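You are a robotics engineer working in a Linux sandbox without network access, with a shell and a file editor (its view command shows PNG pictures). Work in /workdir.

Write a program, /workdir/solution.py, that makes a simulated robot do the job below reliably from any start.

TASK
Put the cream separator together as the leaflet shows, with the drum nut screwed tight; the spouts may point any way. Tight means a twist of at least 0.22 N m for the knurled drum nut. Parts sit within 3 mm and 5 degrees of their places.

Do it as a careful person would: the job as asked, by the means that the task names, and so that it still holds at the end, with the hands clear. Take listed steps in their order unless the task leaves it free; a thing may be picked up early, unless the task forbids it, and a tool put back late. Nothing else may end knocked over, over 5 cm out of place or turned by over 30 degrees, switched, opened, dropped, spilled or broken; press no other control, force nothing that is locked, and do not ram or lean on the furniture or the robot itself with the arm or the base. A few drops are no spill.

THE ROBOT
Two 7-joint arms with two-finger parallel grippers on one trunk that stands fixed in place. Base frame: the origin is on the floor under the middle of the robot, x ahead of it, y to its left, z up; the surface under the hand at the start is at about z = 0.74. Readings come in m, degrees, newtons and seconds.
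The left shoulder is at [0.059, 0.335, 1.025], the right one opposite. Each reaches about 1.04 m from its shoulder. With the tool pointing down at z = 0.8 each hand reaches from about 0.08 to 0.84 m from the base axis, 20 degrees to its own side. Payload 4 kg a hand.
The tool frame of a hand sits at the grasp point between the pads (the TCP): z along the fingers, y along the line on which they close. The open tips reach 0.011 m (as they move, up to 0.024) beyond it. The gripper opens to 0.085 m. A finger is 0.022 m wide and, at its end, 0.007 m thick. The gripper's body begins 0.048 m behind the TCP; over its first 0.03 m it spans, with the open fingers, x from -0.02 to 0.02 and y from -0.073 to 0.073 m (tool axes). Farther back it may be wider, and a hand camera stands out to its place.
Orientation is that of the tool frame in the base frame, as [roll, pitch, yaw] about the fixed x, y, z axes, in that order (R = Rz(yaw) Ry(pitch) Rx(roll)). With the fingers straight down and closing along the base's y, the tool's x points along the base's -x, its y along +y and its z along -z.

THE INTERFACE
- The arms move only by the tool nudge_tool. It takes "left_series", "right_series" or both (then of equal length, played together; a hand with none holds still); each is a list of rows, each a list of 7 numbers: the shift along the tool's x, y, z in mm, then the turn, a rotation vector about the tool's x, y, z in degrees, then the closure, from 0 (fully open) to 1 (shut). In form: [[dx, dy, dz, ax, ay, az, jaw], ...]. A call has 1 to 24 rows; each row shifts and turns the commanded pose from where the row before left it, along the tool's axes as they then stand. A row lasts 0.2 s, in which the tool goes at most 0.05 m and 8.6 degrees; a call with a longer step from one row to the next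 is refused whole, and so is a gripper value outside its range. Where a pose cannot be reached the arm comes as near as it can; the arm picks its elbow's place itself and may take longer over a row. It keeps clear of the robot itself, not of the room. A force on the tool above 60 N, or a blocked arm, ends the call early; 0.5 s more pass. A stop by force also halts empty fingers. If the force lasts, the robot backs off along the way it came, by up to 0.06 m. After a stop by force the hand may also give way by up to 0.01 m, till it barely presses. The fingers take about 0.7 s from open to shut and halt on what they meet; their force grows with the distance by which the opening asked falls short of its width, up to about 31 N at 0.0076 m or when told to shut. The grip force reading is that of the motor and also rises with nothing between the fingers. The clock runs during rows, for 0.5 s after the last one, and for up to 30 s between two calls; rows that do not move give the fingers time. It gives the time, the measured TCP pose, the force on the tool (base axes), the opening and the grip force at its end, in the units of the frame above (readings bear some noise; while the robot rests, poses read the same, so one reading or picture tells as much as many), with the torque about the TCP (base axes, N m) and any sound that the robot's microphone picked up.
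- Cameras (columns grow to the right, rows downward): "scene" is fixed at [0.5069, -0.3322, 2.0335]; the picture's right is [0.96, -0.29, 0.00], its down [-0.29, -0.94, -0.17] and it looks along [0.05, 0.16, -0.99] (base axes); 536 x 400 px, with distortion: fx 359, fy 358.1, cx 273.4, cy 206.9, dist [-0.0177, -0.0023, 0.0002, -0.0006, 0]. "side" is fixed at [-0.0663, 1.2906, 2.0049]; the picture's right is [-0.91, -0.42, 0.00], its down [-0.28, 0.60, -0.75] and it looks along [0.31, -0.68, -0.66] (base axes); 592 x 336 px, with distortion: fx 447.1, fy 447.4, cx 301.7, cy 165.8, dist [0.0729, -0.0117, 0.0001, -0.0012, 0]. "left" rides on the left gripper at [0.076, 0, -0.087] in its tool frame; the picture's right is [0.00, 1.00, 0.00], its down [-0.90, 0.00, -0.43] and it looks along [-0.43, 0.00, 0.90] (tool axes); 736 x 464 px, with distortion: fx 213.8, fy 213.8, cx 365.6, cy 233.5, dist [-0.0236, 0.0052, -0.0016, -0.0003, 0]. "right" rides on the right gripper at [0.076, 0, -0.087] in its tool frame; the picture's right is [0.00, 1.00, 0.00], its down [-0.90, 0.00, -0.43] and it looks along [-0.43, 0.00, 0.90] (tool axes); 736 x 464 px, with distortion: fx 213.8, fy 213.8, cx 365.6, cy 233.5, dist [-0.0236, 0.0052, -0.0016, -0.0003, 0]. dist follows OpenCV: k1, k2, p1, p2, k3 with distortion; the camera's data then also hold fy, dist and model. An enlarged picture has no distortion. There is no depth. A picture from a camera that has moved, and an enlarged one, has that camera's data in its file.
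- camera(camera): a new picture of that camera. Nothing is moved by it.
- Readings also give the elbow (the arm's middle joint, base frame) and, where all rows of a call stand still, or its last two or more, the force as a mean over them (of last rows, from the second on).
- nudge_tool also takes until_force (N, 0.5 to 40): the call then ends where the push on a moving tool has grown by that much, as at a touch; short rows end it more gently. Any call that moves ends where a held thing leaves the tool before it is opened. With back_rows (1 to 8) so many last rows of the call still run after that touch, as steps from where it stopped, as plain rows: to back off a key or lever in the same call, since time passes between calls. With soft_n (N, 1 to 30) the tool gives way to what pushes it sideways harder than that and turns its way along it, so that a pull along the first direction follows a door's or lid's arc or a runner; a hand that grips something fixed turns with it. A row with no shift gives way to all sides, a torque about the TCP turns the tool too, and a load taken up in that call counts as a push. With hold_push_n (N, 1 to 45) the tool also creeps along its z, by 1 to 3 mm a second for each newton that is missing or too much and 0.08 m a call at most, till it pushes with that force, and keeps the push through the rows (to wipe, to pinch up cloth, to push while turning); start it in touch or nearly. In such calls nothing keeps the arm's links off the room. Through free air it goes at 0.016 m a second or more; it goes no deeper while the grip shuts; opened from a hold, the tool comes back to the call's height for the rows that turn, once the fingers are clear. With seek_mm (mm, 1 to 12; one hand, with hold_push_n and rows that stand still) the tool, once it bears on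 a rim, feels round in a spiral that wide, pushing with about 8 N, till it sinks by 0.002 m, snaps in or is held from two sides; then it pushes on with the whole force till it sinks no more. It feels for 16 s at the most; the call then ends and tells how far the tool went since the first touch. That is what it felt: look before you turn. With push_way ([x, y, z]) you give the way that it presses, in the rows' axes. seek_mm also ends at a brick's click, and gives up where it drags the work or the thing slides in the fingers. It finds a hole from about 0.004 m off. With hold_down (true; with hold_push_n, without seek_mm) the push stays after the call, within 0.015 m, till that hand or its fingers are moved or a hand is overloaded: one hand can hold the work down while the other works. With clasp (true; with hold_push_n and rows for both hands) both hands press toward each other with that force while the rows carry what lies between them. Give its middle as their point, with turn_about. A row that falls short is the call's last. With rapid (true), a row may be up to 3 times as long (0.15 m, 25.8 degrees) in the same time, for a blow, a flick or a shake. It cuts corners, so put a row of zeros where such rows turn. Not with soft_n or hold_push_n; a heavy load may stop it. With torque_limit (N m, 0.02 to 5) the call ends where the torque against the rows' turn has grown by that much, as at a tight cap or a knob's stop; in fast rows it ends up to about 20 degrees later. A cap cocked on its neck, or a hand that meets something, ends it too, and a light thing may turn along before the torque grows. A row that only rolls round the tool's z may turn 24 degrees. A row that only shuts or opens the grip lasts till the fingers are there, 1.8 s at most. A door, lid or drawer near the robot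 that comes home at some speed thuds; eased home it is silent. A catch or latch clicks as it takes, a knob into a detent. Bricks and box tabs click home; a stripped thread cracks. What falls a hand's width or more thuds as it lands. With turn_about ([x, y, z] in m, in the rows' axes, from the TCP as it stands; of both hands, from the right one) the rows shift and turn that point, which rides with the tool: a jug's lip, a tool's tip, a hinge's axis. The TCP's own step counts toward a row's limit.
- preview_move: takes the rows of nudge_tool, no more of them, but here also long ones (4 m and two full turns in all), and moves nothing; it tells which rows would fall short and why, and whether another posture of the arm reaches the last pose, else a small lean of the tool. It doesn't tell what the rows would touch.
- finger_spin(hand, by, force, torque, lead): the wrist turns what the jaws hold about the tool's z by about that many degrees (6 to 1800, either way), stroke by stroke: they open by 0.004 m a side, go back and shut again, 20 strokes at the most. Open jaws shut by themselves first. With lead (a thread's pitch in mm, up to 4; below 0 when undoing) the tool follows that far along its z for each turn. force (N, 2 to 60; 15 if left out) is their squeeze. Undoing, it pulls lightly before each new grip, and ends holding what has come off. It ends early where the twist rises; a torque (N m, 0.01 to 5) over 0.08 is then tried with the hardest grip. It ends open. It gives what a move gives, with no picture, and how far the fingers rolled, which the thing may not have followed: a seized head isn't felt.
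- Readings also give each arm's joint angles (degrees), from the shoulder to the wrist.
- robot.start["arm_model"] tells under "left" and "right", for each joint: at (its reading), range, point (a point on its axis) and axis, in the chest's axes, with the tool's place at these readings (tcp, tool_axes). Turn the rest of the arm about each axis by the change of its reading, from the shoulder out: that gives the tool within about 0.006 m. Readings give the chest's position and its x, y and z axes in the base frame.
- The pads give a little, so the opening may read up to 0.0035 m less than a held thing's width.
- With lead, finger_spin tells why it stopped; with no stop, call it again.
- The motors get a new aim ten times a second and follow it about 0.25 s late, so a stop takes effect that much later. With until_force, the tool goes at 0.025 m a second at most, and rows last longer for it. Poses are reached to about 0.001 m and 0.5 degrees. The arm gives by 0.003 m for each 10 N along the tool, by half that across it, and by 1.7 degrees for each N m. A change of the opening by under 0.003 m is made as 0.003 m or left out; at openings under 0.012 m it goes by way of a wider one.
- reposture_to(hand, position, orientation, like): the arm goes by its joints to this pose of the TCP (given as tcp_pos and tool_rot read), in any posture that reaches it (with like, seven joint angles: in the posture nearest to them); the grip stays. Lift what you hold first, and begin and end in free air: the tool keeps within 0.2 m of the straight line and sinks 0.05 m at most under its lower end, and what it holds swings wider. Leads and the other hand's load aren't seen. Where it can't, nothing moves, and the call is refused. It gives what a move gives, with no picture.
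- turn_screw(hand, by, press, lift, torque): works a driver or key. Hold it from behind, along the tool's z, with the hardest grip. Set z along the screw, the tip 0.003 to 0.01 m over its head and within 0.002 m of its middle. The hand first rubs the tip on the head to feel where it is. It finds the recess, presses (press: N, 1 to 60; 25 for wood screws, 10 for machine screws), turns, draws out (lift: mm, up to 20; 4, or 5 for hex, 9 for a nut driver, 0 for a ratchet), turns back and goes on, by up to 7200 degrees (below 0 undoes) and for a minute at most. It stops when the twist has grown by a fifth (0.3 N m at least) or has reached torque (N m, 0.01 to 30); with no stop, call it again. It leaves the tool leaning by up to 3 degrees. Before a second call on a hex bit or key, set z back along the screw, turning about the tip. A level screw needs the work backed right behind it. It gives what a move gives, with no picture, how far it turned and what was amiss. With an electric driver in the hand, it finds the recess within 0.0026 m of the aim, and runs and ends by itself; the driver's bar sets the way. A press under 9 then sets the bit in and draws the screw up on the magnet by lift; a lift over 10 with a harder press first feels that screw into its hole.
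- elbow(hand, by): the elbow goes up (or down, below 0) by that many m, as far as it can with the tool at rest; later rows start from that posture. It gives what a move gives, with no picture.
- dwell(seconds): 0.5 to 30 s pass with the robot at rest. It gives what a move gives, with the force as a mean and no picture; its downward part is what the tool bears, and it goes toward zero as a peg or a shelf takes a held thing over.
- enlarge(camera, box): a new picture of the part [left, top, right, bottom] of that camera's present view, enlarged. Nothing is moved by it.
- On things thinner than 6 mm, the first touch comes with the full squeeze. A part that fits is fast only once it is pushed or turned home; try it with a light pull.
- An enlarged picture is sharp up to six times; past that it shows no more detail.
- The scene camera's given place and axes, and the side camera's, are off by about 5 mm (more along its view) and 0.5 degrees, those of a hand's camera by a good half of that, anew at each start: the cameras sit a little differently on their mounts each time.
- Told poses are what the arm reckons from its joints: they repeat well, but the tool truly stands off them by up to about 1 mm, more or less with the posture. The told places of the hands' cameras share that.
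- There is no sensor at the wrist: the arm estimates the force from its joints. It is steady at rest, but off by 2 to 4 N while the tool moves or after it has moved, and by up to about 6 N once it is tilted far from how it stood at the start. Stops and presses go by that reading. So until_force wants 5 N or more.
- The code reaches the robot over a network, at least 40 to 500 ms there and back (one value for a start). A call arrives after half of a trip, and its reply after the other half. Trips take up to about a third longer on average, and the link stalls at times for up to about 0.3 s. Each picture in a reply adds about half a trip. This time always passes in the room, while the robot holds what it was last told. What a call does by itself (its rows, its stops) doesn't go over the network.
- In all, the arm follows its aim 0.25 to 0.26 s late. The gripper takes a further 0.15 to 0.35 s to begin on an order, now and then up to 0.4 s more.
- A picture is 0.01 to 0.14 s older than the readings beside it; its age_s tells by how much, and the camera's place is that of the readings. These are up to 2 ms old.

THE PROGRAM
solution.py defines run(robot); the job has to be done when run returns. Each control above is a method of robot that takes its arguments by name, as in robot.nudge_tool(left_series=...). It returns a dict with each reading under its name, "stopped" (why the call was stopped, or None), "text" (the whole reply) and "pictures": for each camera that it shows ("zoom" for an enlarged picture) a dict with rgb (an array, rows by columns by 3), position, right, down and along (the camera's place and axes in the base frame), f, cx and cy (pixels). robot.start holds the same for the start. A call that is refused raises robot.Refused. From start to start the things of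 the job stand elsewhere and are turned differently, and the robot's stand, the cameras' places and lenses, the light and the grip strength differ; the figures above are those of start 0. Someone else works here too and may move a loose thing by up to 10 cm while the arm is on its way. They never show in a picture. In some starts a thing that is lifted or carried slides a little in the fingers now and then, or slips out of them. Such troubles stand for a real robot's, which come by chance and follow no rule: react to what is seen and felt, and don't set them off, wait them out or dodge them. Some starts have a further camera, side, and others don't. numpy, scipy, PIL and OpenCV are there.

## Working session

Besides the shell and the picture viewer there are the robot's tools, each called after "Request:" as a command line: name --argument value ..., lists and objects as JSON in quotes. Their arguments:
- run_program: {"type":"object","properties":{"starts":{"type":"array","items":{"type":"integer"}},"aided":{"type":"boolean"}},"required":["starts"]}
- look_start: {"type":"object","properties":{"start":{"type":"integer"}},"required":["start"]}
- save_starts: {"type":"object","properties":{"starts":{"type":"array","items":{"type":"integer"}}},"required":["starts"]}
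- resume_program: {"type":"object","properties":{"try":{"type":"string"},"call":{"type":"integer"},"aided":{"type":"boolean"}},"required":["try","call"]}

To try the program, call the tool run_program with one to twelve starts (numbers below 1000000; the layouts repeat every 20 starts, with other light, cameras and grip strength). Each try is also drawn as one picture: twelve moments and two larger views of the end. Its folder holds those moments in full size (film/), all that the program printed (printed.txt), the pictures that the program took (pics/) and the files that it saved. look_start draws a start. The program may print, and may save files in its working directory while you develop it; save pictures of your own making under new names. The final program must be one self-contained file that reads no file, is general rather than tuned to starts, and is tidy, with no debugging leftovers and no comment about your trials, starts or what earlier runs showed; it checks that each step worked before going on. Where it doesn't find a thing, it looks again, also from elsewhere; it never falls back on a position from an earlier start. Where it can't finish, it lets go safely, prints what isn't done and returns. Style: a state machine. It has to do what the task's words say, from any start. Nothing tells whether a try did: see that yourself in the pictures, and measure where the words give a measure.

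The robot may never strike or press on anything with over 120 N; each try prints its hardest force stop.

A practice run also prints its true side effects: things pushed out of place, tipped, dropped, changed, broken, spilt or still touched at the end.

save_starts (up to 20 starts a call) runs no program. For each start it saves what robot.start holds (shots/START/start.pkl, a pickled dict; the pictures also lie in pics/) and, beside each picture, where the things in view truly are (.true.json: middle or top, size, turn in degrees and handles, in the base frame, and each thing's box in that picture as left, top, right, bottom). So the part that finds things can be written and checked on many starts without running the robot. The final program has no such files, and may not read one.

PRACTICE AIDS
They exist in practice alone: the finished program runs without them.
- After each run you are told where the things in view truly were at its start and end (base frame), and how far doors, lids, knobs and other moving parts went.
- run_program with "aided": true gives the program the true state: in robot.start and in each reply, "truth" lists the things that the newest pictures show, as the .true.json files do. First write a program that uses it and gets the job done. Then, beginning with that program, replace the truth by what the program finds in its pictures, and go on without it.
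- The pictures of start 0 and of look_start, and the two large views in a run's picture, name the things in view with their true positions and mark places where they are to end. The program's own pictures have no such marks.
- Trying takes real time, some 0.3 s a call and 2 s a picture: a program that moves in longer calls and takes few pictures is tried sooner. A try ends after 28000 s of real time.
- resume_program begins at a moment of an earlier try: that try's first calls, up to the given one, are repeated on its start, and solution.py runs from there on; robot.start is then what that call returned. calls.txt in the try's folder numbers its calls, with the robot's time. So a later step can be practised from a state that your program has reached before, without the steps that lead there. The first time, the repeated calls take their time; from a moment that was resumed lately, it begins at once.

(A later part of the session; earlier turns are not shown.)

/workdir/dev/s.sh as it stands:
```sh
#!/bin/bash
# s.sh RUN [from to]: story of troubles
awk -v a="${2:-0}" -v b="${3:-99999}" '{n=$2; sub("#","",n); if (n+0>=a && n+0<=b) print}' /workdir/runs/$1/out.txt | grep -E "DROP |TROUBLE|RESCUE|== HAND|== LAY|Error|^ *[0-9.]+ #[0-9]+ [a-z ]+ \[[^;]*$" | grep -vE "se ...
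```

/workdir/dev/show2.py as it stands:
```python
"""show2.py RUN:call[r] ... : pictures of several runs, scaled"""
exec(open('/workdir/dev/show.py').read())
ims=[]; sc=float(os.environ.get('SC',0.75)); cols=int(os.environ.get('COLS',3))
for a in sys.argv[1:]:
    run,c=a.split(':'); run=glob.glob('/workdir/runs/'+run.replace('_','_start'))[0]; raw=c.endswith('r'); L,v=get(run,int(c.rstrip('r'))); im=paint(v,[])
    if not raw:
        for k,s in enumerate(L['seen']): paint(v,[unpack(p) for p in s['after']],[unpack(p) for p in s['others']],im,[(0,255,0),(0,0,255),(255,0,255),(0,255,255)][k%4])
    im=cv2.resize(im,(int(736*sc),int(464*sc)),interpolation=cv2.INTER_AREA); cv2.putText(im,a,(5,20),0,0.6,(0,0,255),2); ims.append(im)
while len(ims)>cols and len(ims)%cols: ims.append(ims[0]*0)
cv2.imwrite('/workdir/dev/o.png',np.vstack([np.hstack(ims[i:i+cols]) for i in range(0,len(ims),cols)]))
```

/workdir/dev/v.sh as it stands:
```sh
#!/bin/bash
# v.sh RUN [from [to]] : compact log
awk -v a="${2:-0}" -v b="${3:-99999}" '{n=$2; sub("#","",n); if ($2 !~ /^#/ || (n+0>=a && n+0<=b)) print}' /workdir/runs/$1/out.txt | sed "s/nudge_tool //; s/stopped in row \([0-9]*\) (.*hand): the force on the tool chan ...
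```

```bash
cd /workdir; bash dev/v.sh 040_start105 155 215 | cut -c1-190
```

```text
 289.4 #155 . r n=1 p=[289.7 166.8 777.] f=[0.1 -0.5 0.3] w=57.1 j=[59 50 -11 83 11 48 -28] 
 289.4 #155 == LIFT 8 
 290.7 #156 . r n=4 p=[289.1 166.8 788.8] f=[-1.7 -0.5 0.9] w=57.1 j=[59 49 -11 83 11 50 -28] 
 290.7 #156 == CARRY 8 
 296.1 #157 . r n=24 p=[511.9 -205.1 893.8] f=[-1.5 -0.2 1.2] w=56.0 j=[9 40 -12 80 8 74 22] 
 296.9 #158 . r n=9 p=[516.8 -206.2 898.4] f=[-1.8 0.2 0.] w=2.0 j=[8 40 -12 80 8 74 22] stopped in row 1 (right hand): the held thing left the tool; the commanded pose is now the measured o
 296.9 #158 == RECOVER 8 
 296.9 #158 TROUBLE 1 the right arm did not get where it was sent: stopped in row 1 (right hand): the held thing left the tool; the commanded pose is now the measured one
 296.9 #159 see cone disc 1 sup 0.27 n 4 [-6.69 -0.6 -3.47 -1.16 3.89 0.1]
 296.9 #159 see cone disc 1 sup 0.33 n 8 [-3.03 0.71 2.66 -5.87 24.78 1.98]
 296.9 #159 see cone disc 1 sup 0.38 n 6 [-8.45 0.12 -6.64 0.14 12.29 -0.42]
 298.7 #160 . r n=1 p=[516.6 -205.9 898.7] f=[-1.6 0.6 0.4] w=67.5 j=[8 39 -12 80 8 73 22] 
 300.0 #161 . r n=4 p=[516.7 -206.2 928.4] f=[-0.6 0.4 1.1] w=67.5 j=[8 38 -12 78 7 78 22] 
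 300.0 #161 == SEARCH 8 
 302.5 #162 . r n=9 p=[437.7 -206.9 992.7] f=[0. 2.3 0.4] w=67.5 j=[14 15 -4 99 1 66 -19] 
 309.6 #164 . r n=12 p=[480.2 -277. 879.9] f=[-1.7 0.8 1.6] w=67.5 j=[-5 28 -16 104 10 49 54] 
 309.6 #165 missing [] cpu 6.5
 309.6 #165 cone disc [507 -206 740]
 309.6 #165 == CHOOSE 8 
 309.6 #165 == TAKE 8 cone disc at [507.26 -205.8 740.33] tilt 0 right cost 1.33 lean 0 take 15 w9 h16 RESCUE
 316.1 #166 . r n=10 p=[507.3 -204.5 804.9] f=[-1.5 -0.5 1.9] w=0.0 j=[16 38 0 101 0 40 -1] 
 316.1 #167 see cone disc 1 sup 0.90 n 71 [-0.67 -0.43 -0.24 0. 0. 0.]
 317.9 #168 . r n=3 U8 p=[505.6 -205.6 786.6] f=[0.6 1.5 2.6] w=0.0 j=[15 40 0 102 0 38 -1] 
 317.9 #169 see cone disc 1 sup 0.93 n 67 [0.01 0.08 -0.1 0. 0. 0.]
 319.3 #170 . r n=3 U8 p=[506. -205.4 775.1] f=[-0.6 0.4 1.5] w=0.0 j=[15 42 0 102 0 36 0] 
 319.3 #171 see cone disc 1 sup 0.96 n 51 [-0.05 0.23 -0.01 0. 0. 0.]
 321.1 #172 . r n=1 p=[506. -205.4 775.1] f=[-0.7 0.3 1.5] w=1.1 j=[15 42 0 102 0 36 0] 
 321.1 #172 == RECOVER 8 
 321.1 #172 TROUBLE 2 the grip on the cone disc reads 0.0011 m
 322.3 #173 . r n=1 p=[506.1 -205.4 775.2] f=[-0.4 0.8 1.7] w=4.5 j=[15 42 0 102 0 36 0] 
 324.2 #174 . r n=4 p=[506. -204.9 805.5] f=[-1.2 0.6 0.7] w=8.1 j=[15 38 0 102 0 40 0] 
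 324.2 #174 == CHOOSE 8 
 324.2 #174 == TAKE 8 cone disc at [506.55 -205.92 740.33] tilt 0 right cost 2.83 lean 0 take 15 w9 h16 RESCUE
 326.2 #175 . r n=2 p=[506. -205. 804.2] f=[-0.6 1. 1.2] w=0.0 j=[15 38 0 102 0 40 0] 
 326.2 #176 see cone disc 1 sup 0.94 n 74 [-1.51 -0.26 -0.22 0. 0. 0.]
 328.0 #177 . r n=3 U8 p=[504.8 -205.8 786.1] f=[-0.2 0.2 1.7] w=0.0 j=[16 40 0 103 0 37 -1] 
 328.0 #178 see cone disc 1 sup 0.93 n 62 [-0.19 -0.1 -0.17 0. 0. 0.]
 329.5 #179 . r n=3 U8 p=[503.5 -205.8 775.1] f=[-0.9 1. 2.9] w=0.0 j=[15 41 0 103 0 36 -1] 
 329.5 #180 see cone disc 1 sup 0.93 n 50 [-0.58 0.37 0.05 0. 0. 0.]
 331.2 #181 . r n=1 p=[503.5 -205.8 775.1] f=[-0.9 0.8 2.9] w=10.9 j=[15 41 0 103 0 36 -1] 
 331.2 #181 == LIFT 8 
 332.6 #182 . r n=4 p=[504.1 -205.2 787.1] f=[-0.8 0.4 1.3] w=10.1 j=[15 40 0 103 0 37 -1] 
 332.6 #182 == SET_DOWN 8 
 334.0 #183 . r n=3 p=[503.5 -205.4 807.2] f=[-0.5 -0.9 0.2] w=10.1 j=[15 38 0 102 0 40 -1] 
 334.0 #184 see cone disc 1 sup 0.34 n 21 [2.52 1.57 5.39 -5.23 5.59 0.3]
 334.0 #184 see cone disc 1 sup 0.56 n 38 [-0.83 -0.87 17.86 -5.14 -2.03 -0.1]
 334.0 #184 see cone disc 1 sup 0.87 n 60 [-7.36 -1.5 32.5 0.11 -0.3 -0.12]
 334.0 #184 == LAY 8 right cost 0.0 spot [278.61 78.96 763.] tool z [0. 0. -1.]
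 339.9 #185 . r n=23 p=[282.2 84.8 900.4] f=[-0.9 -0.2 2.] w=10.1 j=[52 31 -14 94 9 56 -10] 
 339.9 #186 see cone disc 1 sup 0.06 n 5 [0.36 1.05 -0.22 -4.28 2.86 -0.4]
 339.9 #186 see cone disc 1 sup 0.09 n 11 [10.91 -0.18 4.71 0.73 13.22 0.53]
 339.9 #186 see cone disc 1 sup 0.16 n 19 [17.43 0.24 17.76 -0.3 12.63 -1.45]
 339.9 #186 == RECOVER 8 
 339.9 #186 TROUBLE 3 the cone disc is not seen in the fingers
 339.9 #187 see cone disc 1 sup 0.12 n 8 [-0.97 1.28 -1.35 -5.47 0.15 -0.66]
 339.9 #187 see cone disc 1 sup 0.14 n 17 [14.58 -0.11 14.89 1.45 16.08 0.3]
 339.9 #187 see cone disc 1 sup 0.25 n 30 [12. -0.11 21.87 0.62 15.64 1.03]
 341.1 #188 . r n=1 p=[282.6 84.4 900.1] f=[-1. 0.4 3.3] w=10.1 j=[52 31 -14 94 9 56 -10] 
 342.5 #189 . r n=4 p=[282.8 83.9 930.1] f=[-1.1 0.8 -0.3] w=10.1 j=[52 29 -15 92 8 61 -9] 
 342.5 #189 == SEARCH 8 
 344.1 #190 . r n=5 p=[250.2 7.8 992.6] f=[2. 0.3 0.5] w=10.1 j=[46 15 -19 100 5 66 4] 
 349.9 #192 . r n=11 p=[419.6 -206.2 879.7] f=[-0.7 0.4 0.] w=10.1 j=[21 22 4 113 -2 45 -17] 
 349.9 #193 missing [] cpu 5.1
 349.9 #193 cone disc [497 -206 740]
 349.9 #193 == CHOOSE 8 
 349.9 #193 == TAKE 8 cone disc at [496.74 -206.31 740.17] tilt 0 left cost 2.35 lean 0 take -50 w9 h16 RESCUE
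 356.5 #194 . r n=15 p=[328.9 -498.5 1131.2] f=[-1. 0.4 1.1] w=10.1 j=[-7 -1 25 91 0 89 2] 
 362.9 #195 . l n=24 p=[454.5 -120.9 831.2] f=[-0.2 1.5 0.8] w=0.0 j=[46 58 -6 54 5 78 -3] 
 364.1 #196 . l n=3 p=[496.8 -206.6 805.7] f=[-0.9 1.3 1.1] w=0.0 j=[49 67 -6 36 6 77 -3] 
 364.1 #197 see cone disc 1 sup 0.92 n 77 [-0.63 0.37 -0.27 0. 0. 0.]
 365.9 #198 . l n=3 U8 p=[496.3 -205.4 785.7] f=[-1.2 -0.2 2.6] w=0.0 j=[49 68 -6 39 6 73 -3] 
 365.9 #199 see cone disc 1 sup 0.97 n 68 [-0.14 0.14 -0.19 0. 0. 0.]
 367.3 #200 . l n=3 U8 p=[495.6 -206.3 774.4] f=[-0.3 0. 0.4] w=0.0 j=[49 69 -6 38 6 73 -3] 
 367.3 #201 see cone disc 1 sup 0.90 n 46 [-0.15 -0.87 -0.23 0. 0. 0.]
 369.0 #202 . l n=1 p=[495.7 -206.6 774.4] f=[-0.2 -0.5 1.2] w=0.8 j=[49 69 -6 39 6 73 -3] 
 369.0 #202 == RECOVER 8 
 369.0 #202 TROUBLE 4 the grip on the cone disc reads 0.0008 m
 369.8 #203 . l n=1 p=[495.7 -206.6 774.4] f=[-0.2 -0.5 1.] w=0.3 j=[49 69 -6 39 6 73 -3] 
 371.1 #204 . l n=4 p=[495.4 -206.3 805.] f=[-0.1 0.7 -0.2] w=0.3 j=[49 67 -6 37 6 76 -3] 
 371.1 #204 == CHOOSE 8 
 371.1 #204 == TAKE 8 cone disc at [495.82 -206.67 740.17] tilt 0 left cost 3.43 lean 0 take -50 w9 h16 RESCUE
 377.6 #205 . l n=2 p=[496.5 -205.8 804.2] f=[-0.2 1. -0.4] w=0.3 j=[49 67 -6 37 6 76 -3] 
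 377.6 #206 see cone disc 1 sup 0.19 n 12 [-5.77 11.55 0.05 0. 0. 0.]
 377.6 #206 == RECOVER 8 
 377.6 #206 TROUBLE 5 the cone disc is not where it was
 378.6 #207 . l n=1 p=[496.4 -205.9 804.4] f=[-0.3 1.1 -0.4] w=0.3 j=[49 67 -6 37 6 76 -3] 
 379.9 #208 . l n=4 p=[496.5 -205.9 835.2] f=[-0.6 0. -0.8] w=0.3 j=[49 66 -6 35 6 80 -2] 
 379.9 #208 == SEARCH 8 
 382.2 #209 . l n=8 p=[468.8 -134.2 999.1] f=[-0.9 0.7 -0.6] w=0.3 j=[45 47 -11 45 8 89 18] 
 391.3 #211 . l n=22 p=[330.6 500.3 1127.8] f=[0.2 0.1 0.] w=0.3 j=[-8 0 25 91 0 89 3] 
 396.9 #212 . r n=21 p=[642.2 -38.8 920.8] f=[-1. 0.3 2.3] w=10.1 j=[29 54 7 44 -6 82 -24] 
 403.5 #214 . r n=11 p=[419.1 -204. 1000.6] f=[-1.1 0.2 0.7] w=10.1 j=[25 13 7 101 -1 67 -18] 
```

```bash
cd /workdir; bash dev/v.sh 040_start109 110 145 | cut -c1-170; bash dev/s.sh 040_start109 146 999
```

```text
 248.2 #110 see cone disc 1 sup 0.94 n 115 [-0.03 -0.14 -0.29 0. 0. 0.]
 250.8 #111 . r n=1 p=[436.2 239.9 776.8] f=[-0.4 0.3 1.8] w=56.3 j=[49 61 -20 61 27 52 -33] 
 250.8 #111 == LIFT 6 
 252.4 #112 . r n=4 p=[436. 240. 789.4] f=[-0.8 0.9 1.8] w=56.3 j=[49 60 -21 61 26 54 -33] 
 252.4 #112 == CARRY 6 
 257.3 #113 . r n=24 p=[448.6 -71.1 876.1] f=[-0.8 -0.3 3.4] w=28.3 j=[15 36 -28 94 19 56 -13] stopped in row 20 (right hand): the held thing left the tool; the commanded
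 257.3 #113 == RECOVER 6 
 257.3 #113 TROUBLE 1 the right arm did not get where it was sent: stopped in row 20 (right hand): the held thing left the tool; the commanded pose is now the measured on
 257.3 #114 see cone disc 1 sup 0.08 n 6 [7.89 0.7 4.87 0.6 2.77 0.07]
 257.3 #114 see cone disc 1 sup 0.11 n 7 [13.34 1.92 -0.49 -0.62 17.04 -0.22]
 257.3 #114 see cone disc 1 sup 0.16 n 13 [10.98 2.16 15.55 46.71 -26.68 16.06]
 259.5 #115 . r n=1 p=[448.6 -71. 876.1] f=[1.3 0.5 2.5] w=66.8 j=[15 36 -28 95 19 56 -13] 
 261.1 #116 . r n=4 p=[448.9 -70.8 906.] f=[-0.9 1.2 1.7] w=66.8 j=[14 34 -29 92 18 60 -12] 
 261.1 #116 == SEARCH 6 
 263.7 #117 . r n=8 p=[371.2 -72. 992.8] f=[-1.1 1.4 2.2] w=66.8 j=[22 18 -24 97 8 66 -47] 
 271.7 #119 . r n=10 p=[397.9 -56.4 879.1] f=[-0.5 0.2 4.] w=66.8 j=[36 28 -5 103 3 49 -112] 
 271.7 #120 missing [] cpu 7.5
 271.7 #120 cone disc [424 -127 740]
 271.7 #120 == CHOOSE 6 
 271.7 #120 == TAKE 6 cone disc at [423.55 -127.27 740.21] tilt 0 right cost 2.23 lean 0 take 15 w9 h16 RESCUE
 279.9 #121 . r n=12 p=[424.4 -128.5 835.4] f=[-0.8 0.9 2.8] w=0.0 j=[11 34 -27 109 22 43 -35] 
 279.9 #122 see cone disc 1 sup 0.92 n 112 [-0.26 -0.6 -0.12 0. 0. 0.]
 283.6 #123 . r n=5 U8 p=[423.7 -128.5 785.3] f=[0.1 -0.1 3.] w=0.0 j=[12 40 -24 111 27 35 -39] 
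 283.6 #124 see cone disc 1 sup 0.85 n 60 [0.23 -0.01 -0.44 0. 0. 0.]
 285.7 #125 . r n=3 U8 p=[424.6 -128.7 775.4] f=[-0.5 1.4 2.5] w=0.0 j=[13 41 -23 111 28 33 -40] 
 285.7 #126 see cone disc 1 sup 0.81 n 46 [0.12 0.01 -0.32 0. 0. 0.]
 288.0 #127 . r n=1 p=[424.6 -128.6 775.4] f=[-0.6 1.5 2.4] w=0.0 j=[13 41 -23 111 28 33 -40] 
 288.0 #127 == RECOVER 6 
 288.0 #127 TROUBLE 2 the grip on the cone disc reads 0.0000 m
 289.0 #128 . r n=1 p=[424.6 -128.6 775.4] f=[-0.6 1.4 2.5] w=8.8 j=[13 41 -23 111 28 33 -40] 
 290.7 #129 . r n=4 p=[424.3 -128.7 804.8] f=[0.2 1.2 1.1] w=8.8 j=[11 37 -25 110 25 38 -38] 
 290.7 #129 == CHOOSE 6 
 290.7 #129 == TAKE 6 cone disc at [423.64 -127.87 740.21] tilt 0 left cost 2.54 lean 0 take -50 w9 h16 RESCUE
 296.2 #130 . r n=19 p=[331.5 -500.5 1130.] f=[-1.5 1.2 1.3] w=8.8 j=[-41 1 -8 90 0 89 2] 
 303.1 #131 . l n=24 p=[424.3 -128.4 805.4] f=[-0.5 0. 2.] w=0.0 j=[47 51 -8 73 8 56 -7] 
 303.1 #132 see cone disc 1 sup 0.04 n 4 [11.1 -6.67 -0.07 0. 0. 0.]
 303.1 #132 == RECOVER 6 
 303.1 #132 TROUBLE 3 the cone disc is not where it was
 304.6 #133 . l n=1 p=[424.5 -127.9 805.7] f=[-0.5 0. 2.] w=0.0 j=[47 51 -8 73 8 56 -7] 
 306.2 #134 . l n=4 p=[424.4 -127.9 834.9] f=[0.6 0.8 0.7] w=0.0 j=[47 49 -9 72 7 60 -7] 
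 306.2 #134 == SEARCH 6 
 310.3 #135 . l n=16 p=[391.9 -196.5 1000.] f=[0.6 -0.2 0.4] w=0.0 j=[64 47 18 44 -13 90 -116] 
 320.3 #137 . l n=24 p=[391.9 -91.7 1001.] f=[0. -0.8 2.4] w=0.0 j=[51 34 -2 68 1 79 -20] 
 322.9 #138 . l n=9 p=[398.4 -57. 999.7] f=[0.4 -1.2 2.2] w=0.0 j=[42 31 -11 74 6 76 17] 
 329.8 #140 . l n=10 p=[444. -140.4 993.] f=[0.2 0.7 0.8] w=0.0 j=[53 44 5 50 -4 86 -49] 
 338.1 #142 . l n=13 p=[256.1 -202.5 992.6] f=[0.3 0.6 1.5] w=0.0 j=[78 38 16 63 -10 80 -118] 
 347.4 #144 . l n=24 p=[342.2 358.3 1099.8] f=[-0.1 -1. 1.3] w=0.0 j=[36 -3 40 99 2 87 -25] 
 349.6 #145 . l n=6 p=[330.3 500.8 1128.1] f=[0.4 -0.7 1.6] w=0.0 j=[30 -1 62 92 1 89 2] 
#209 skim spout [486 -357 739]
#305 cone disc [739 -521 767] t179
#305 TROUBLE 1 no hand can bring the cone disc to its place
#360 TROUBLE 4 the cone disc is not to be found
#366 cone disc [738 -521 767] t180
#366 TROUBLE 5 no hand can bring the cone disc to its place
#382 cone disc [740 -522 777] t171
#382 TROUBLE 6 no hand can bring the cone disc to its place
#435 TROUBLE 9 the cone disc is not to be found
#441 cone disc [739 -521 766] t179
#441 TROUBLE 10 no hand can bring the cone disc to its place
#497 TROUBLE 13 the cone disc is not to be found
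#504 cone disc [738 -521 767] t179
#504 TROUBLE 14 no hand can bring the cone disc to its place
```

```bash
cd /workdir; bash dev/s.sh 040_start114; bash dev/v.sh 040_start114 228 275 | cut -c1-170
```

```text
#32 TROUBLE 1 the right arm did not get where it was sent: stopped in row 7 (right hand): the held thing left 
#39 drum base [324 -110 740]
#239 TROUBLE 1 the left arm did not get where it was sent: stopped in row 6 (left hand): the held thing left t
#246 drum nut [293 -295 740]
#567 TROUBLE 2 the drum nut does not come tight
#606 drum nut [544 72 770] t94
#606 == TAKE 13 drum nut at [544 72 770] tilt 94 right cost 6 lean -11 take 12 w34 h8 RESCUE
#608 TROUBLE 3 the drum nut is not where it was
#614 drum nut [544 74 780] t92
#614 == TAKE 13 drum nut at [544 73 779] tilt 92 left cost 4 lean -51 take -168 w34 h12 RESCUE
#618 TROUBLE 4 the drum nut is not where it was
#628 drum nut [532 52 767] t93
#628 == TAKE 13 drum nut at [532 51 766] tilt 93 left cost 6 lean -12 take -78 w34 h8 RESCUE
#630 TROUBLE 5 the drum nut is not where it was
#638 drum nut [545 73 787] t92
#644 TROUBLE 6 the drum nut is not where it was
#651 drum nut [531 53 776] t93
#651 == TAKE 13 drum nut at [530 52 775] tilt 93 right cost 6 lean 12 take 102 w34 h8 RESCUE
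#653 TROUBLE 7 the drum nut is not where it was
#659 drum nut [528 70 785] t88
#659 == TAKE 13 drum nut at [528 70 784 ] tilt 88 right cost 6 lean 2 take 12 w34 h8 RESCUE
#661 TROUBLE 8 the drum nut is not where it was
#670 drum nut [531 54 788] t95
#670 == TAKE 13 drum nut at [530 54 787] tilt 95 right cost 6 lean -5 take 102 w34 h8 RESCUE
#672 TROUBLE 9 the drum nut is not where it was
#680 drum nut [543 72 779] t94
#680 == TAKE 13 drum nut at [543 72 779] tilt 94 right cost 6 lean -11 take 12 w34 h8 RESCUE
#682 TROUBLE 10 the drum nut is not where it was
#688 drum nut [544 75 789] t92
#691 TROUBLE 11 the drum nut is not where it was
#698 drum nut [543 75 797] t92
#701 TROUBLE 12 the drum nut is not where it was
#708 drum nut [543 72 786] t94
#708 == TAKE 13 drum nut at [542 72 786] tilt 94 right cost 6 lean 4 take 12 w34 h8 RESCUE
#710 TROUBLE 13 the drum nut is not where it was
#716 drum nut [531 53 769] t95
#716 == TAKE 13 drum nut at [531 53 768] tilt 95 right cost 7 lean -25 take -78 w34 h8 RESCUE
#719 TROUBLE 14 the drum nut is not where it was
#726 drum nut [530 52 784] t92
#726 == TAKE 13 drum nut at [529 52 784] tilt 92 right cost 6 lean -2 take 102 w34 h8 RESCUE
 479.1 #228 . r n=1 p=[481.5 -197.8 880.1] f=[0.2 -2.8 0.6] w=85.0 j=[14 36 -10 90 11 66 17] 
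 479.1 #228 == CHECK 12 
 480.2 #229 . r n=2 p=[482.3 -197.5 915.] f=[0.1 -1. -2.1] w=85.0 j=[14 34 -10 87 10 71 18] 
 480.2 #230 see parting cone 12 sup 0.91 n 167 [-0.08 0.17 -0.65 0. 0. 0.]
 480.2 #230 see drum hood 1 sup 0.86 n 66 [0.19 0.11 -0.45 -0.09 0.13 0.]
 480.2 #230 == CHOOSE 13 
 480.2 #230 == TAKE 13 drum nut at [282.85 -319.21 740.] tilt 0 left cost 0.79 lean 10 take -55 w34 h12 put -55
 485.0 #231 . r n=15 p=[332.1 -499.7 1132.3] f=[-1.2 -1. 0.4] w=85.0 j=[-17 0 15 90 0 89 2] 
 491.4 #232 . l n=24 p=[266.5 -144. 838.9] f=[0.6 0.6 -1.1] w=51.1 j=[60 44 -15 84 15 59 -26] 
 493.7 #233 . l n=7 p=[280.8 -316.4 796.9] f=[-1.7 0.5 -0.6] w=51.1 j=[67 59 -13 60 18 54 -27] 
 493.7 #234 see drum nut 1 sup 0.80 n 49 [1.2 -1. 0.05 0. 0. 0.]
 496.6 #235 . l n=4 U8 p=[282.3 -318.3 767.2] f=[-1.6 0.7 0.2] w=51.1 j=[67 61 -12 61 18 50 -28] 
 496.6 #236 see drum nut 1 sup 0.85 n 52 [-0.16 0.01 -0.19 0. 0. 0.]
 498.7 #237 . l n=1 p=[282.3 -318.3 767.6] f=[-1.7 0.7 0.2] w=32.4 j=[67 61 -12 61 18 50 -28] 
 498.7 #237 == LIFT 13 
 500.4 #238 . l n=4 p=[282.4 -317.7 779.8] f=[-0.3 -0.1 -2.1] w=32.4 j=[67 60 -13 61 18 51 -28] 
 500.4 #238 == CARRY 13 
 502.4 #239 . l n=16 p=[325.4 -271.9 819.8] f=[-1. 0. -0.3] w=0.0 j=[61 55 -14 62 17 57 -22] stopped in row 6 (left hand): the held thing left the tool; the commanded pos
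 502.4 #239 == RECOVER 13 
 502.4 #239 TROUBLE 1 the left arm did not get where it was sent: stopped in row 6 (left hand): the held thing left the tool; the commanded pose is now the measured one
 502.4 #240 see drum nut 1 sup 0.00 n 0 [0. 0. 0. 0. 0. 0.]
 502.4 #240 see drum nut 1 sup 0.00 n 0 [0. 0. 0. 0. 0. 0.]
 502.4 #240 see drum nut 1 sup 0.00 n 0 [0. 0. 0. 0. 0. 0.]
 504.6 #241 . l n=1 p=[325.5 -272. 819.8] f=[-0.8 0. -0.1] w=43.7 j=[61 55 -14 62 17 57 -22] 
 506.4 #242 . l n=4 p=[325.3 -271.7 849.2] f=[-0.5 -0.2 -1.6] w=43.3 j=[61 53 -14 61 16 61 -21] 
 506.4 #242 == SEARCH 13 
 509.3 #243 . l n=10 p=[250.4 -272.3 980.7] f=[-0.5 -0.2 -0.4] w=43.3 j=[71 49 -4 43 3 88 -74] 
 516.1 #245 . l n=11 p=[267. -223. 868.3] f=[-1.6 -0.4 0.4] w=43.3 j=[60 48 -19 68 16 66 -10] 
 516.1 #246 missing [] cpu 5.6
 516.1 #246 drum nut [293 -295 740]
 516.1 #246 == CHOOSE 13 
 516.1 #246 == TAKE 13 drum nut at [292.63 -295.44 739.74] tilt 0 left cost 0.90 lean 20 take -95 w34 h12 put -55
 521.8 #247 . l n=8 p=[292.7 -289. 797.7] f=[-0.9 0.7 -1.1] w=51.1 j=[50 55 -28 78 21 34 16] 
 521.8 #248 see drum nut 1 sup 0.79 n 48 [0.06 0.47 0.48 0. 0. 0.]
 524.8 #249 . l n=4 U8 p=[293. -288.5 767.4] f=[-0.7 -0.3 0.5] w=51.1 j=[51 57 -26 79 22 31 15] 
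 524.8 #250 see drum nut 1 sup 0.77 n 47 [0.07 0.1 0.3 0. 0. 0.]
 527.2 #251 . l n=1 p=[293.2 -288.7 767.9] f=[-0.8 -0.6 0.1] w=32.4 j=[51 57 -26 79 22 31 15] 
 527.2 #251 == LIFT 13 
 528.8 #252 . l n=4 p=[293.4 -288.7 779.8] f=[0.2 0.2 -2.4] w=32.4 j=[50 56 -27 78 22 33 15] 
 528.8 #252 == CARRY 13 
 532.6 #253 . l n=15 p=[475.4 -193.3 966.4] f=[-0.9 -1.1 -1.1] w=32.4 j=[42 40 -17 68 13 53 -5] 
 532.6 #253 == FIT 13 
 532.6 #254 see drum nut 1 sup 0.79 n 38 [1.54 0.05 -1.15 1.11 -0.07 0.4]
 532.6 #254 see drum hood 13 sup 0.90 n 143 [1.33 -0.49 -0.3 0. 0. 0.]
 535.1 #255 . l n=4 U8 p=[476.8 -193.7 953.9] f=[0.1 -0.2 -0.8] w=32.4 j=[41 41 -18 69 12 52 -4] 
 535.1 #256 see drum nut 1 sup 0.89 n 42 [0. 0.02 0.1 0.01 0.77 0.02]
 535.1 #256 see drum hood 13 sup 0.87 n 149 [0.06 -0.05 -0.08 0. 0. 0.]
 537.6 #257 . l n=11 U8 p=[476.8 -194.5 949.] f=[-2.1 0.1 0.5] w=32.4 j=[42 42 -18 68 13 52 -4] TOUCH6
 537.6 #257 == SCREW 13 
 540.7 #258 . l n=11 {'torque_limit': 0.3} p=[486.3 -194. 948.7] f=[-1.6 -0.3 1.4] w=32.4 j=[34 64 -41 29 17 92 81] 
 542.1 #259 . l n=1 p=[485.9 -194.2 947.5] f=[-0.7 -0.1 -0.4] w=44.1 j=[34 64 -41 29 17 92 81] 
 542.1 #260 see drum nut 1 sup 0.82 n 50 [-1.48 0.58 0.06 0. 0. 0.]
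 547.4 #261 . l n=20 p=[473.8 -201.4 949.4] f=[-0.8 -0.9 -0.5] w=44.1 j=[64 51 11 49 10 74 -76] 
 549.3 #262 . l n=1 p=[473.3 -201.1 949.3] f=[-0.4 -0.2 -1.1] w=33.1 j=[64 50 10 49 10 74 -75] 
 554.7 #263 . l n=20 {'torque_limit': 0.3} p=[486.6 -195.1 948.6] f=[-2.6 -1.5 2.2] w=32.4 j=[35 64 -41 27 17 93 82] 
 556.1 #264 . l n=1 p=[487.7 -194.6 947.3] f=[0.3 -0.5 -0.9] w=44.1 j=[34 64 -41 27 17 93 82] 
 556.1 #265 see drum nut 1 sup 0.80 n 49 [0.23 -0.1 -0.08 0. 0. 0.]
 561.4 #266 . l n=20 p=[472.5 -201.5 949.1] f=[-0.9 -0.9 0.4] w=44.1 j=[64 51 10 49 10 75 -75] 
 563.3 #267 . l n=1 p=[472.5 -201.7 948.7] f=[-1.8 0.5 0.4] w=33.1 j=[64 51 10 49 10 75 -75] 
 568.0 #268 . l n=20 {'torque_limit': 0.3} p=[486.4 -194.8 947.4] f=[-3.6 1.4 2.6] w=32.4 j=[34 64 -42 28 17 92 82] 
 569.5 #269 . l n=1 p=[488.3 -194.9 945.6] f=[-0.3 0.3 0.1] w=44.1 j=[34 64 -41 28 18 92 81] 
 569.5 #270 see drum nut 1 sup 0.72 n 44 [0.17 -0. -0.23 0. 0. 0.]
 574.9 #271 . l n=20 p=[473.2 -201.6 947.4] f=[-1.4 -0.3 0.7] w=44.1 j=[63 50 8 49 12 74 -76] 
 576.9 #272 . l n=1 p=[473.2 -201.5 947.6] f=[-1.5 -0.4 0.7] w=33.1 j=[63 50 8 50 12 74 -76] 
 581.7 #273 . l n=20 {'torque_limit': 0.3} p=[486.3 -194.7 946.9] f=[-2.3 -1. 2.3] w=32.4 j=[34 64 -41 28 17 92 81] 
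 583.2 #274 . l n=1 p=[487.4 -194. 945.7] f=[-0.5 0.1 -0.6] w=44.1 j=[34 64 -41 28 17 92 82] 
 583.2 #275 see drum nut 1 sup 0.79 n 48 [0.09 0.03 0.24 0. 0. 0.]
```

```bash
cd /workdir; grep -E "torque_limit" runs/040_start114/out.txt | sed 's/.*#\([0-9]*\).*p=\[\([^]]*\)\] f=\[\([^]]*\)\] tq=\[\([^]]*\)\].*/\1 \2 | \3 | \4/' | awk 'NR%3==1' | head -30; bash dev/v.sh 040_start114 556 575 | cut -c1-170;  SC=0.6 python3 dev/show2.py 040_114:246r 040_114:248r 040_114:256r 040_114:260r 040_114:275r 040_114:608r
```

```text
258  486.3 -194.   948.7 | -1.6 -0.3  1.4 | -0.04  0.01 -0.22
273  486.3 -194.7  946.9 | -2.3 -1.   2.3 | -0.31 -0.02 -0.25
288  487.5 -194.   944.4 | -2.7 -1.2 -0.5 | -0.04 -0.1  -0.08
303  487.3 -194.4  941.6 | -1.6 -1.6 -1.4 | -0.03 -0.02 -0.14
318  488.2 -194.1  939.8 | -1.2  0.5 -1.9 | -0.1   0.08 -0.13
333  487.7 -195.1  937.6 | -0.1  1.2  0.4 | -0.23  0.21 -0.01
411  487.3 -194.9  937.2 | -0.3  2.6  0.1 | -0.39  0.08 -0.07
489  484.8 -192.5  937.  | -0.4 -0.7 -0.7 | -0.33  0.02 -0.17
567  487.  -194.8  937.4 | -0.5  0.3 -0.5 | -0.13 -0.11 -0.08
1027.7 #556 . l n=1 p=[473. -198.7 936.6] f=[-0.4 0.1 -0.8] w=32.8 j=[60 45 3 62 14 61 -57] 
1028.7 #557 . l n=1 p=[472.5 -198.2 936.6] f=[0.6 -2.9 -1.] w=32.8 j=[59 45 2 63 14 60 -56] 
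1029.7 #558 . l n=1 p=[472.8 -197.9 936.6] f=[-0.5 -1.1 -0.9] w=33.1 j=[59 44 2 63 14 59 -54] 
1030.7 #559 . l n=1 p=[472.5 -197.7 936.5] f=[0.1 0. -0.6] w=33.5 j=[58 44 1 64 14 58 -52] 
1031.7 #560 . l n=1 p=[472.9 -197.7 936.6] f=[-1.5 -0.5 -0.6] w=33.5 j=[58 44 0 65 14 58 -50] 
1032.8 #561 . l n=1 p=[473.1 -197.3 936.6] f=[-0.6 -3.4 -0.4] w=33.5 j=[57 43 0 66 14 57 -47] 
1033.8 #562 . l n=1 p=[473.2 -196.9 936.8] f=[-0.8 -0.1 0.] w=33.9 j=[56 43 -1 66 14 56 -45] 
1034.8 #563 . l n=1 p=[472.8 -196.5 936.8] f=[-2.1 0.3 0.3] w=33.9 j=[56 43 -2 67 14 55 -43] 
1035.9 #564 . l n=1 p=[473.1 -196.5 936.7] f=[-1.1 -0.6 0.7] w=33.9 j=[55 43 -3 67 14 55 -41] 
1036.9 #565 . l n=1 p=[473.5 -196.3 936.6] f=[-1.7 -1.9 -0.7] w=33.9 j=[54 42 -4 67 14 54 -39] 
1037.9 #566 . l n=1 p=[473. -195.6 936.4] f=[-1.1 -0.3 -0.1] w=33.5 j=[53 42 -5 68 14 54 -37] 
1042.3 #567 . l n=14 {'torque_limit': 0.3} p=[487. -194.8 937.4] f=[-0.5 0.3 -0.5] w=33.5 j=[33 64 -42 30 18 90 81] 
1042.3 #567 == RECOVER 13 
1042.3 #567 TROUBLE 2 the drum nut does not come tight
1043.7 #568 . l n=1 p=[486.9 -194.8 937.4] f=[-0.2 0.3 -0.6] w=43.3 j=[33 64 -42 30 18 90 81] 
1045.3 #569 . l n=4 p=[486.7 -194.5 966.8] f=[-0.2 0.5 -1.4] w=43.3 j=[35 64 -42 25 17 96 81] 
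1045.3 #569 == SEARCH 13 
1051.0 #570 . l n=24 p=[337.8 368. 1102.4] f=[0.2 -0.6 -0.4] w=43.3 j=[-25 1 -14 96 -3 90 18] 
1053.6 #571 . l n=9 p=[332.6 499.7 1131.4] f=[-0.4 0.9 -0.6] w=43.3 j=[-35 1 -3 90 0 89 2] 
1059.0 #572 . r n=22 p=[455.7 -271.3 1114.1] f=[-1. -2.5 0.3] w=85.0 j=[3 12 -7 80 2 88 60] 
1069.3 #574 . r n=24 p=[453.9 -174.5 1114.2] f=[-0.5 -3.8 0.9] w=85.0 j=[22 15 2 76 0 89 -46] 
1072.3 #575 . r n=11 p=[455.7 -127.5 1113.9] f=[-1.5 -2.2 -1.9] w=85.0 j=[32 18 8 72 -2 90 -95] 
```

View /workdir/dev/o.png

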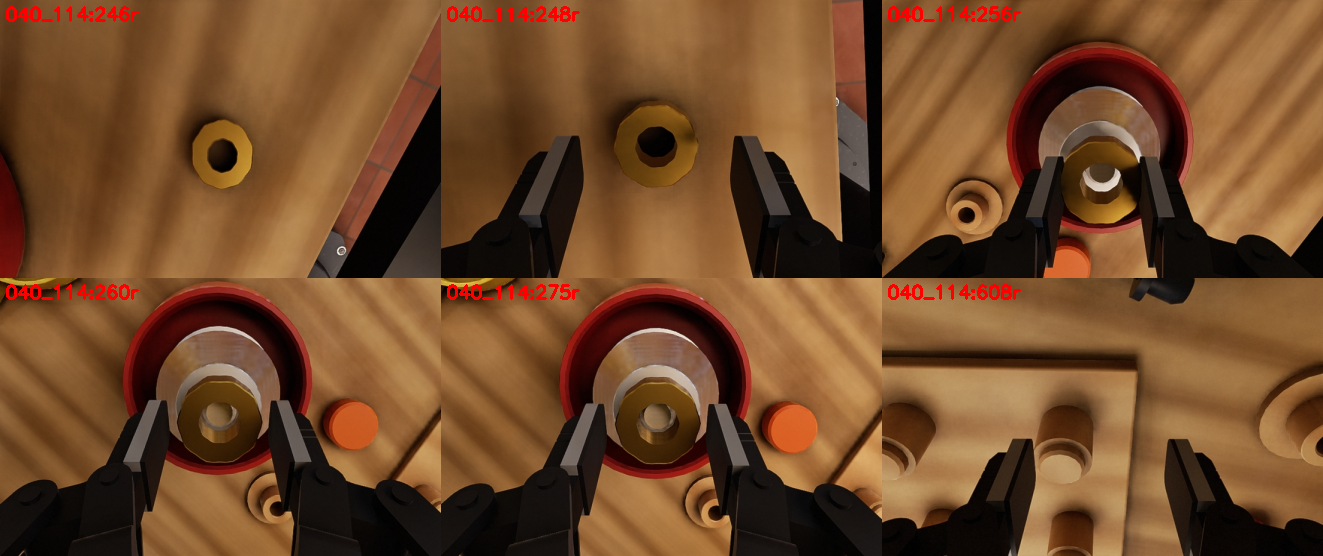

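```bash
cd /workdir; cat dev/t22.py; awk '{n=$2; sub("#","",n); if (n+0>=325 && n+0<=567) print}' runs/040_start114/out.txt | grep nudge | sed 's/.*#\([0-9]*\).* n=\([0-9]*\).*tq=\[\([^]]*\)\] w=\([0-9.]*\).*/\1 \2 \3 \4/' | awk '{printf "%s%s:%s(%s) ", ($2>1?"\n[n"$2"]":""), "", $5, $6}'
```

```text
"""t22.py RUNS: z torques of the last tightening"""
import re,sys
for r in sys.argv[1:]:
    L=open(r+'/out.txt').read().split('\n')
    for i,l in enumerate(L):
        if '== CHECK 13' in l:
            j=max(k for k in range(i) if 'see drum nut' in L[k])
            tq=[float(re.search(r'tq=\[([^]]*)\]',x).group(1).split()[2]) for x in L[j+1:i]]
            roll=[int(re.search(r'j=\[([^]]*)\]',x).group(1).split()[6]) for x in L[j+1:i]]
            prev=L[j-2]
            print(r[-11:],'prev stop' if 'stopped' in prev else 'prev free',re.search(r'tq=\[([^]]*)\]',prev).group(1).split()[2],'| idle',tq[0],'closed',tq[1],'|',*tq[2:-1],'| open',tq[-1])

[n20]:-0.08(44.1) :-0.12(33.1) 
[n20]:-0.09(32.4) :-0.12(44.1) 
[n20]:-0.18(44.1) :-0.1(33.1) 
[n20]:-0.01(33.5) :-0.06(44.1) 
[n20]:-0.28(44.1) :-0.19(33.9) :-0.08(33.9) :-0.12(33.5) :0.(33.5) :-0.16(33.1) :-0.17(33.1) :-0.15(32.4) :-0.13(32.4) :0.06(32.4) :0.22(32.4) :0.27(32.8) :0.19(33.1) :0.18(33.1) :0.05(33.5) :0.21(33.5) :0.17(33.9) :0.11(33.9) :0.03(33.9) :0.(33.9) :0.05(33.9) :0.02(33.5) :0.03(33.5) 
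[n14]:-0.1(33.5) :-0.06(44.1) 
[n20]:-0.16(44.1) :-0.16(33.9) :-0.07(33.9) :-0.06(33.5) :-0.05(33.5) :-0.04(33.5) :-0.14(33.1) :-0.2(32.8) :-0.16(32.4) :-0.05(32.4) :0.26(32.4) :0.33(32.8) :0.22(33.1) :0.15(33.1) :0.18(33.5) :0.22(33.5) :0.13(33.5) :0.09(33.9) :-0.05(33.9) :0.09(33.9) :-0.11(33.9) :-0.14(33.5) :-0.16(33.5) 
[n14]:-0.28(33.1) :-0.2(43.7) 
[n8]:-0.18(43.7) :-0.16(33.9) :-0.18(33.9) :-0.08(33.5) :-0.1(33.5) :-0.07(33.5) :-0.13(33.1) :-0.23(32.8) :-0.17(32.4) :0.03(32.4) :0.22(32.4) :0.34(32.8) :0.16(33.1) :0.11(33.1) :0.1(33.5) :0.02(33.5) :0.09(33.9) :-0.02(33.9) :-0.06(33.9) :0.02(33.9) :-0.14(33.9) :-0.13(33.5) :-0.13(33.5) 
[n14]:-0.07(33.5) :-0.08(44.1) 
[n20]:-0.09(44.1) :-0.05(33.9) :-0.01(33.9) :-0.1(33.9) :-0.12(33.5) :-0.14(33.5) :-0.16(33.1) :-0.18(32.8) :0.(32.4) :0.11(32.4) :0.23(32.4) :0.26(32.8) :0.27(32.8) :0.14(33.1) :0.19(33.5) :0.03(33.5) :0.07(33.5) :0.03(33.9) :0.09(33.9) :0.01(33.9) :0.1(33.9) :-0.02(33.9) :-0.02(33.5) 
[n14]:-0.01(33.5) :-0.09(44.1) 
[n20]:-0.16(44.1) :-0.17(33.9) :0.01(33.9) :-0.07(33.9) :-0.16(33.5) :-0.07(33.5) :-0.08(33.1) :-0.21(33.1) :-0.16(32.4) :-0.05(32.4) :0.23(32.4) :0.22(32.8) :0.23(32.8) :0.12(33.1) :0.07(33.5) :0.11(33.5) :0.07(33.5) :0.03(33.9) :0.11(33.9) :0.08(33.9) :-0.02(33.9) :-0.12(33.9) :-0.14(33.5) 
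[n14]:-0.03(32.8) :-0.07(44.1) 
[n8]:-0.08(44.1) :-0.16(33.9) :0.04(33.9) :-0.05(33.9) :-0.1(33.5) :-0.13(33.5) :-0.21(33.1) :-0.17(33.1) :-0.18(32.4) :-0.05(32.4) :0.09(32.4) :0.24(32.4) :0.24(32.8) :0.17(33.1) :0.15(33.5) :0.08(33.5) :0.02(33.5) :0.09(33.9) :0.02(33.9) :-0.03(33.9) :-0.01(33.9) :-0.01(33.9) :-0.07(33.5) 
[n14]:-0.17(33.5) :-0.12(44.1) 
[n17]:-0.32(44.1) :-0.4(33.9) :-0.23(33.9) :-0.19(33.9) :-0.14(33.5) :0.01(33.5) :0.02(33.5) :-0.15(33.1) :-0.09(32.8) :-0.06(32.4) :0.12(32.4) :0.16(32.4) :0.22(32.8) :0.18(33.1) :0.17(33.1) :0.03(33.5) :0.05(33.5) :0.12(33.9) :0.05(33.9) :0.(33.9) :-0.02(33.9) :0.04(33.9) :-0.03(33.5) 
[n14]:0.11(33.5) :-0.15(43.3) 
[n20]:-0.11(43.3) :-0.11(33.9) :0.02(33.9) :0.01(33.9) :-0.07(33.5) :-0.02(33.5) :0.03(33.5) :-0.12(33.1) :-0.09(32.8) :-0.08(32.4) :-0.04(32.4) :0.17(32.4) :0.11(32.8) :0.18(33.1) :0.12(33.1) :0.14(33.5) :-0.08(33.5) :0.1(33.5) :0.16(33.9) :0.04(33.9) :-0.09(33.9) :-0.19(33.9) :-0.01(33.5) 
[n14]:0.01(33.5) :-0.03(43.3) 
[n20]:-0.19(43.3) :-0.19(33.9) :-0.08(33.9) :-0.01(33.9) :-0.06(33.5) :-0.06(33.5) :-0.01(33.5) :-0.13(33.1) :-0.06(32.8) :-0.11(32.4) :-0.05(32.4) :0.13(32.4) :0.13(32.8) :0.18(32.8) :0.23(33.1) :0.16(33.5) :0.16(33.5) :0.25(33.5) :0.08(33.9) :0.14(33.9) :0.05(33.9) :0.01(33.9) :0.(33.5) 
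[n14]:-0.08(33.5) 
```

```bash
cd /workdir; ls -t dev | head -30 | tr '\n' ' '; for f in $(ls -t dev/x_*.py | head -5 | grep -v drop); do echo "--- $f"; cat $f; done; for r in 035 036 037 038; do echo $r; grep -vE " \. | see |==" runs/${r}_start85/out.txt | cut -c1-150 | head -24; done
```

```text
o.png t11.py x_dropB.py x_dropA.py x_expand.py x_shed.py t31.py t30.py t23.py s.sh x_drop.py t21.py t22.py hooks.py t20.py x_under.py x_pinch.py show2.py o2.png o1.png v.sh a.txt b.txt t17.py ed.py t16.py t15.py t14.py t13.py t12.py --- dev/x_expand.py
def _x(self):
    disc=min((t for t in self.loose if t.shape is DISC),key=lambda t:t.place[2]); disc.place[2]=TABLE
    arm=self.arms[0]; self.part=disc; arm.opening=0.0
    self.travel(arm,disc.place+0.06*UP,attitude(-55,0)); _J["quiet"]=1; self.see_part(arm,4); self.see_part(arm,2)
    for k,head in enumerate(range(-80,-20,4)):
        axes=attitude(head,0); depth=(4.5,6)[k%2]
        def pose(d): return disc.place+(0.016-d*MM)*UP-tip_reach(0.0)*axes[:,2],axes
        arm.move(pose(-5)); self.see_part(arm,2)
        self.feel_down(arm,*pose(depth),slow=0.0); f=arm.read("wrist_force")[2]; z=(arm.place[2]-pose(depth)[0][2])/MM
        load=disc.seen_from(arm.place,arm.axes); arm.grip(0.009); self.rise(arm,0.010,step=0.004)
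        def see():
            h=load.carried(arm.place,arm.axes); v=arm.look(surroundings([disc,h],0.01))
            s=max((Sighting(v,[t],[],spread(1.5,1.5,3,4,4)) for t in (h,disc)),key=merit); return (s.thing.middle[2]-TABLE-0.008)/MM,s.thing.tilt
        out=[see()]; arm.grip(0); out.append(see())
        for w in (0.025,0.025,0.04,0.04,0.06,0.06):
            if out[-1][0]<1.5: break
            arm.opening=w; r=[arm.row()]*3; arm.opening=0; arm.play(r+[arm.row()]*3); out.append(see())
        note("RESULT",head,depth,"f %.1f short %.1f"%(f,z),np.round(out,1).tolist())
        self.rise(arm,0.012); self.see_part(arm,5)
    return State.END
Job.choose=_x
--- dev/x_shed.py
_lay=Job.lay
def _x(self):
    arm,spot=self.move.arm,self.move.spot
    place,axes=holding(spot,arm.load); self.travel(arm,place+0.07*UP,axes,step=0.03)
    self.check_load(arm,arm.look(surroundings([arm.held,spot])),1)
    place,axes=holding(spot,arm.load); self.feel_down(arm,place+(self.least_rise(arm,place,axes)+2*MM)*UP,axes)
    def see():
        s=Sighting(arm.look(surroundings([arm.held,spot])),[arm.held],[],spread(1.5,1.5,4,4,4)); return s.thing.place[2]<spot.place[2]+0.002
    arm.grip(0); done=see()
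    for w in (0.015,0.03,0.045,0.06,0.085):
        if done: break
        note("---- open",w); arm.grip(w); note(arm.read("grasp_force")); see(); arm.grip(0); done=see()
    arm.load=None; self.rise(arm,0.035); Sighting(arm.look(surroundings([spot],0.03)),[spot],[],spread(1.5,1.5,4,4,4))
    return State.END
Job.lay=_x
035
 527.3 #260 ----- -55 5 0.013
 533.5 #267 want [345.32 -76.42 774.68]
 537.0 #270 force 0.1
 538.8 #271 force 0.1
 545.5 #279 ----- -45 5 0.006
 550.9 #286 want [343.95 -76.55 774.68]
 554.4 #289 force 0.1
 556.2 #290 force 0.0
 562.7 #298 ----- -62 6 0.02
 568.6 #305 want [342.67 -76.71 773.68]
 572.4 #308 force 0.1
 574.1 #309 force 0.0
036
 560.8 #276 TROUBLE 3 the cone disc is not where it was
 757.1 #331 TROUBLE 6 the cone disc is not to be found
 812.3 #348 missing [] cpu 18.4
 812.3 #348 cone disc [519 142 746] t12
037
 546.6 #271 ---- open 0.015
 548.0 #272 0.2
038
 536.7 #268 RESULT -80 4.5 f 0.0 short -0.0 [[11.1, 0.5], [-0.1, 0.4]]
 547.0 #280 RESULT -76 6 f -0.2 short 4.9 [[-0.4, 0.1], [1.9, 2.4], [1.5, 2.7]]
 554.8 #290 RESULT -72 4.5 f 1.6 short 0.1 [[9.8, 0.1], [-0.1, 0.3]]
 562.6 #300 RESULT -68 6 f 1.6 short 0.3 [[10.0, 0.4], [0.1, 0.5]]
 571.0 #310 RESULT -64 4.5 f 1.3 short -0.5 [[9.0, 0.6], [-0.1, 0.5]]
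 579.3 #320 RESULT -60 6 f 1.2 short 0.8 [[10.3, 0.3], [0.0, 0.4]]
 586.9 #330 RESULT -56 4.5 f 7.4 short 3.9 [[-0.2, 0.3], [0.0, 0.4]]
 594.6 #340 RESULT -52 6 f 0.3 short 0.5 [[9.2, 0.3], [0.1, 0.4]]
 602.4 #350 RESULT -48 4.5 f -0.2 short -0.6 [[10.2, 0.4], [0.1, 0.4]]
 609.5 #360 RESULT -44 6 f 0.1 short -0.5 [[9.4, 0.2], [-0.1, 0.4]]
 617.1 #370 RESULT -40 4.5 f 0.2 short -0.3 [[10.1, 0.7], [0.2, 0.4]]
 625.1 #380 RESULT -36 6 f 0.6 short 1.1 [[10.4, 0.8], [0.2, 0.3]]
 632.5 #390 RESULT -32 4.5 f -0.1 short -0.2 [[10.5, 0.1], [0.2, 0.3]]
 640.0 #400 RESULT -28 6 f 2.3 short 6.6 [[0.1, 0.1], [0.1, 0.4]]
 647.9 #410 RESULT -24 4.5 f 1.5 short -0.2 [[10.3, 0.4], [0.1, 0.3]]
 648.8 #412 cpu 5
```

```bash
cd /workdir; grep -E "nudge|RESULT" runs/038_start85/out.txt | sed 's/.*RESULT.*/|/; s/.* w=\([0-9.]*\) .*/\1/' | tr '\n' ' '; echo; SC=0.6 python3 dev/show2.py 040_105:171r 040_105:180r 040_105:184r 040_105:201r 040_105:206r 040_109:126r
```

```text
67.5 0.0 0.0 0.0 10.7 10.7 0.0 | 0.0 0.0 0.0 10.0 10.0 0.0 0.0 | 0.0 0.0 0.0 11.2 11.2 0.0 | 0.0 0.0 0.0 10.7 10.7 0.0 | 0.0 0.0 0.0 10.7 10.7 0.0 | 0.0 0.0 0.0 10.7 10.7 0.0 | 0.0 0.0 0.0 9.5 10.0 0.0 | 0.0 0.0 0.0 10.7 10.7 0.0 | 0.0 0.0 0.0 10.7 10.7 0.0 | 0.0 0.0 0.0 10.7 10.7 0.0 | 0.0 0.0 0.0 11.2 11.2 0.0 | 0.0 0.0 0.0 10.7 10.7 0.0 | 0.0 0.0 0.0 10.7 11.2 0.0 | 0.0 0.0 0.0 10.0 10.0 0.0 | 0.0 0.0 0.0 10.7 10.7 0.0 | 0.0 
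```

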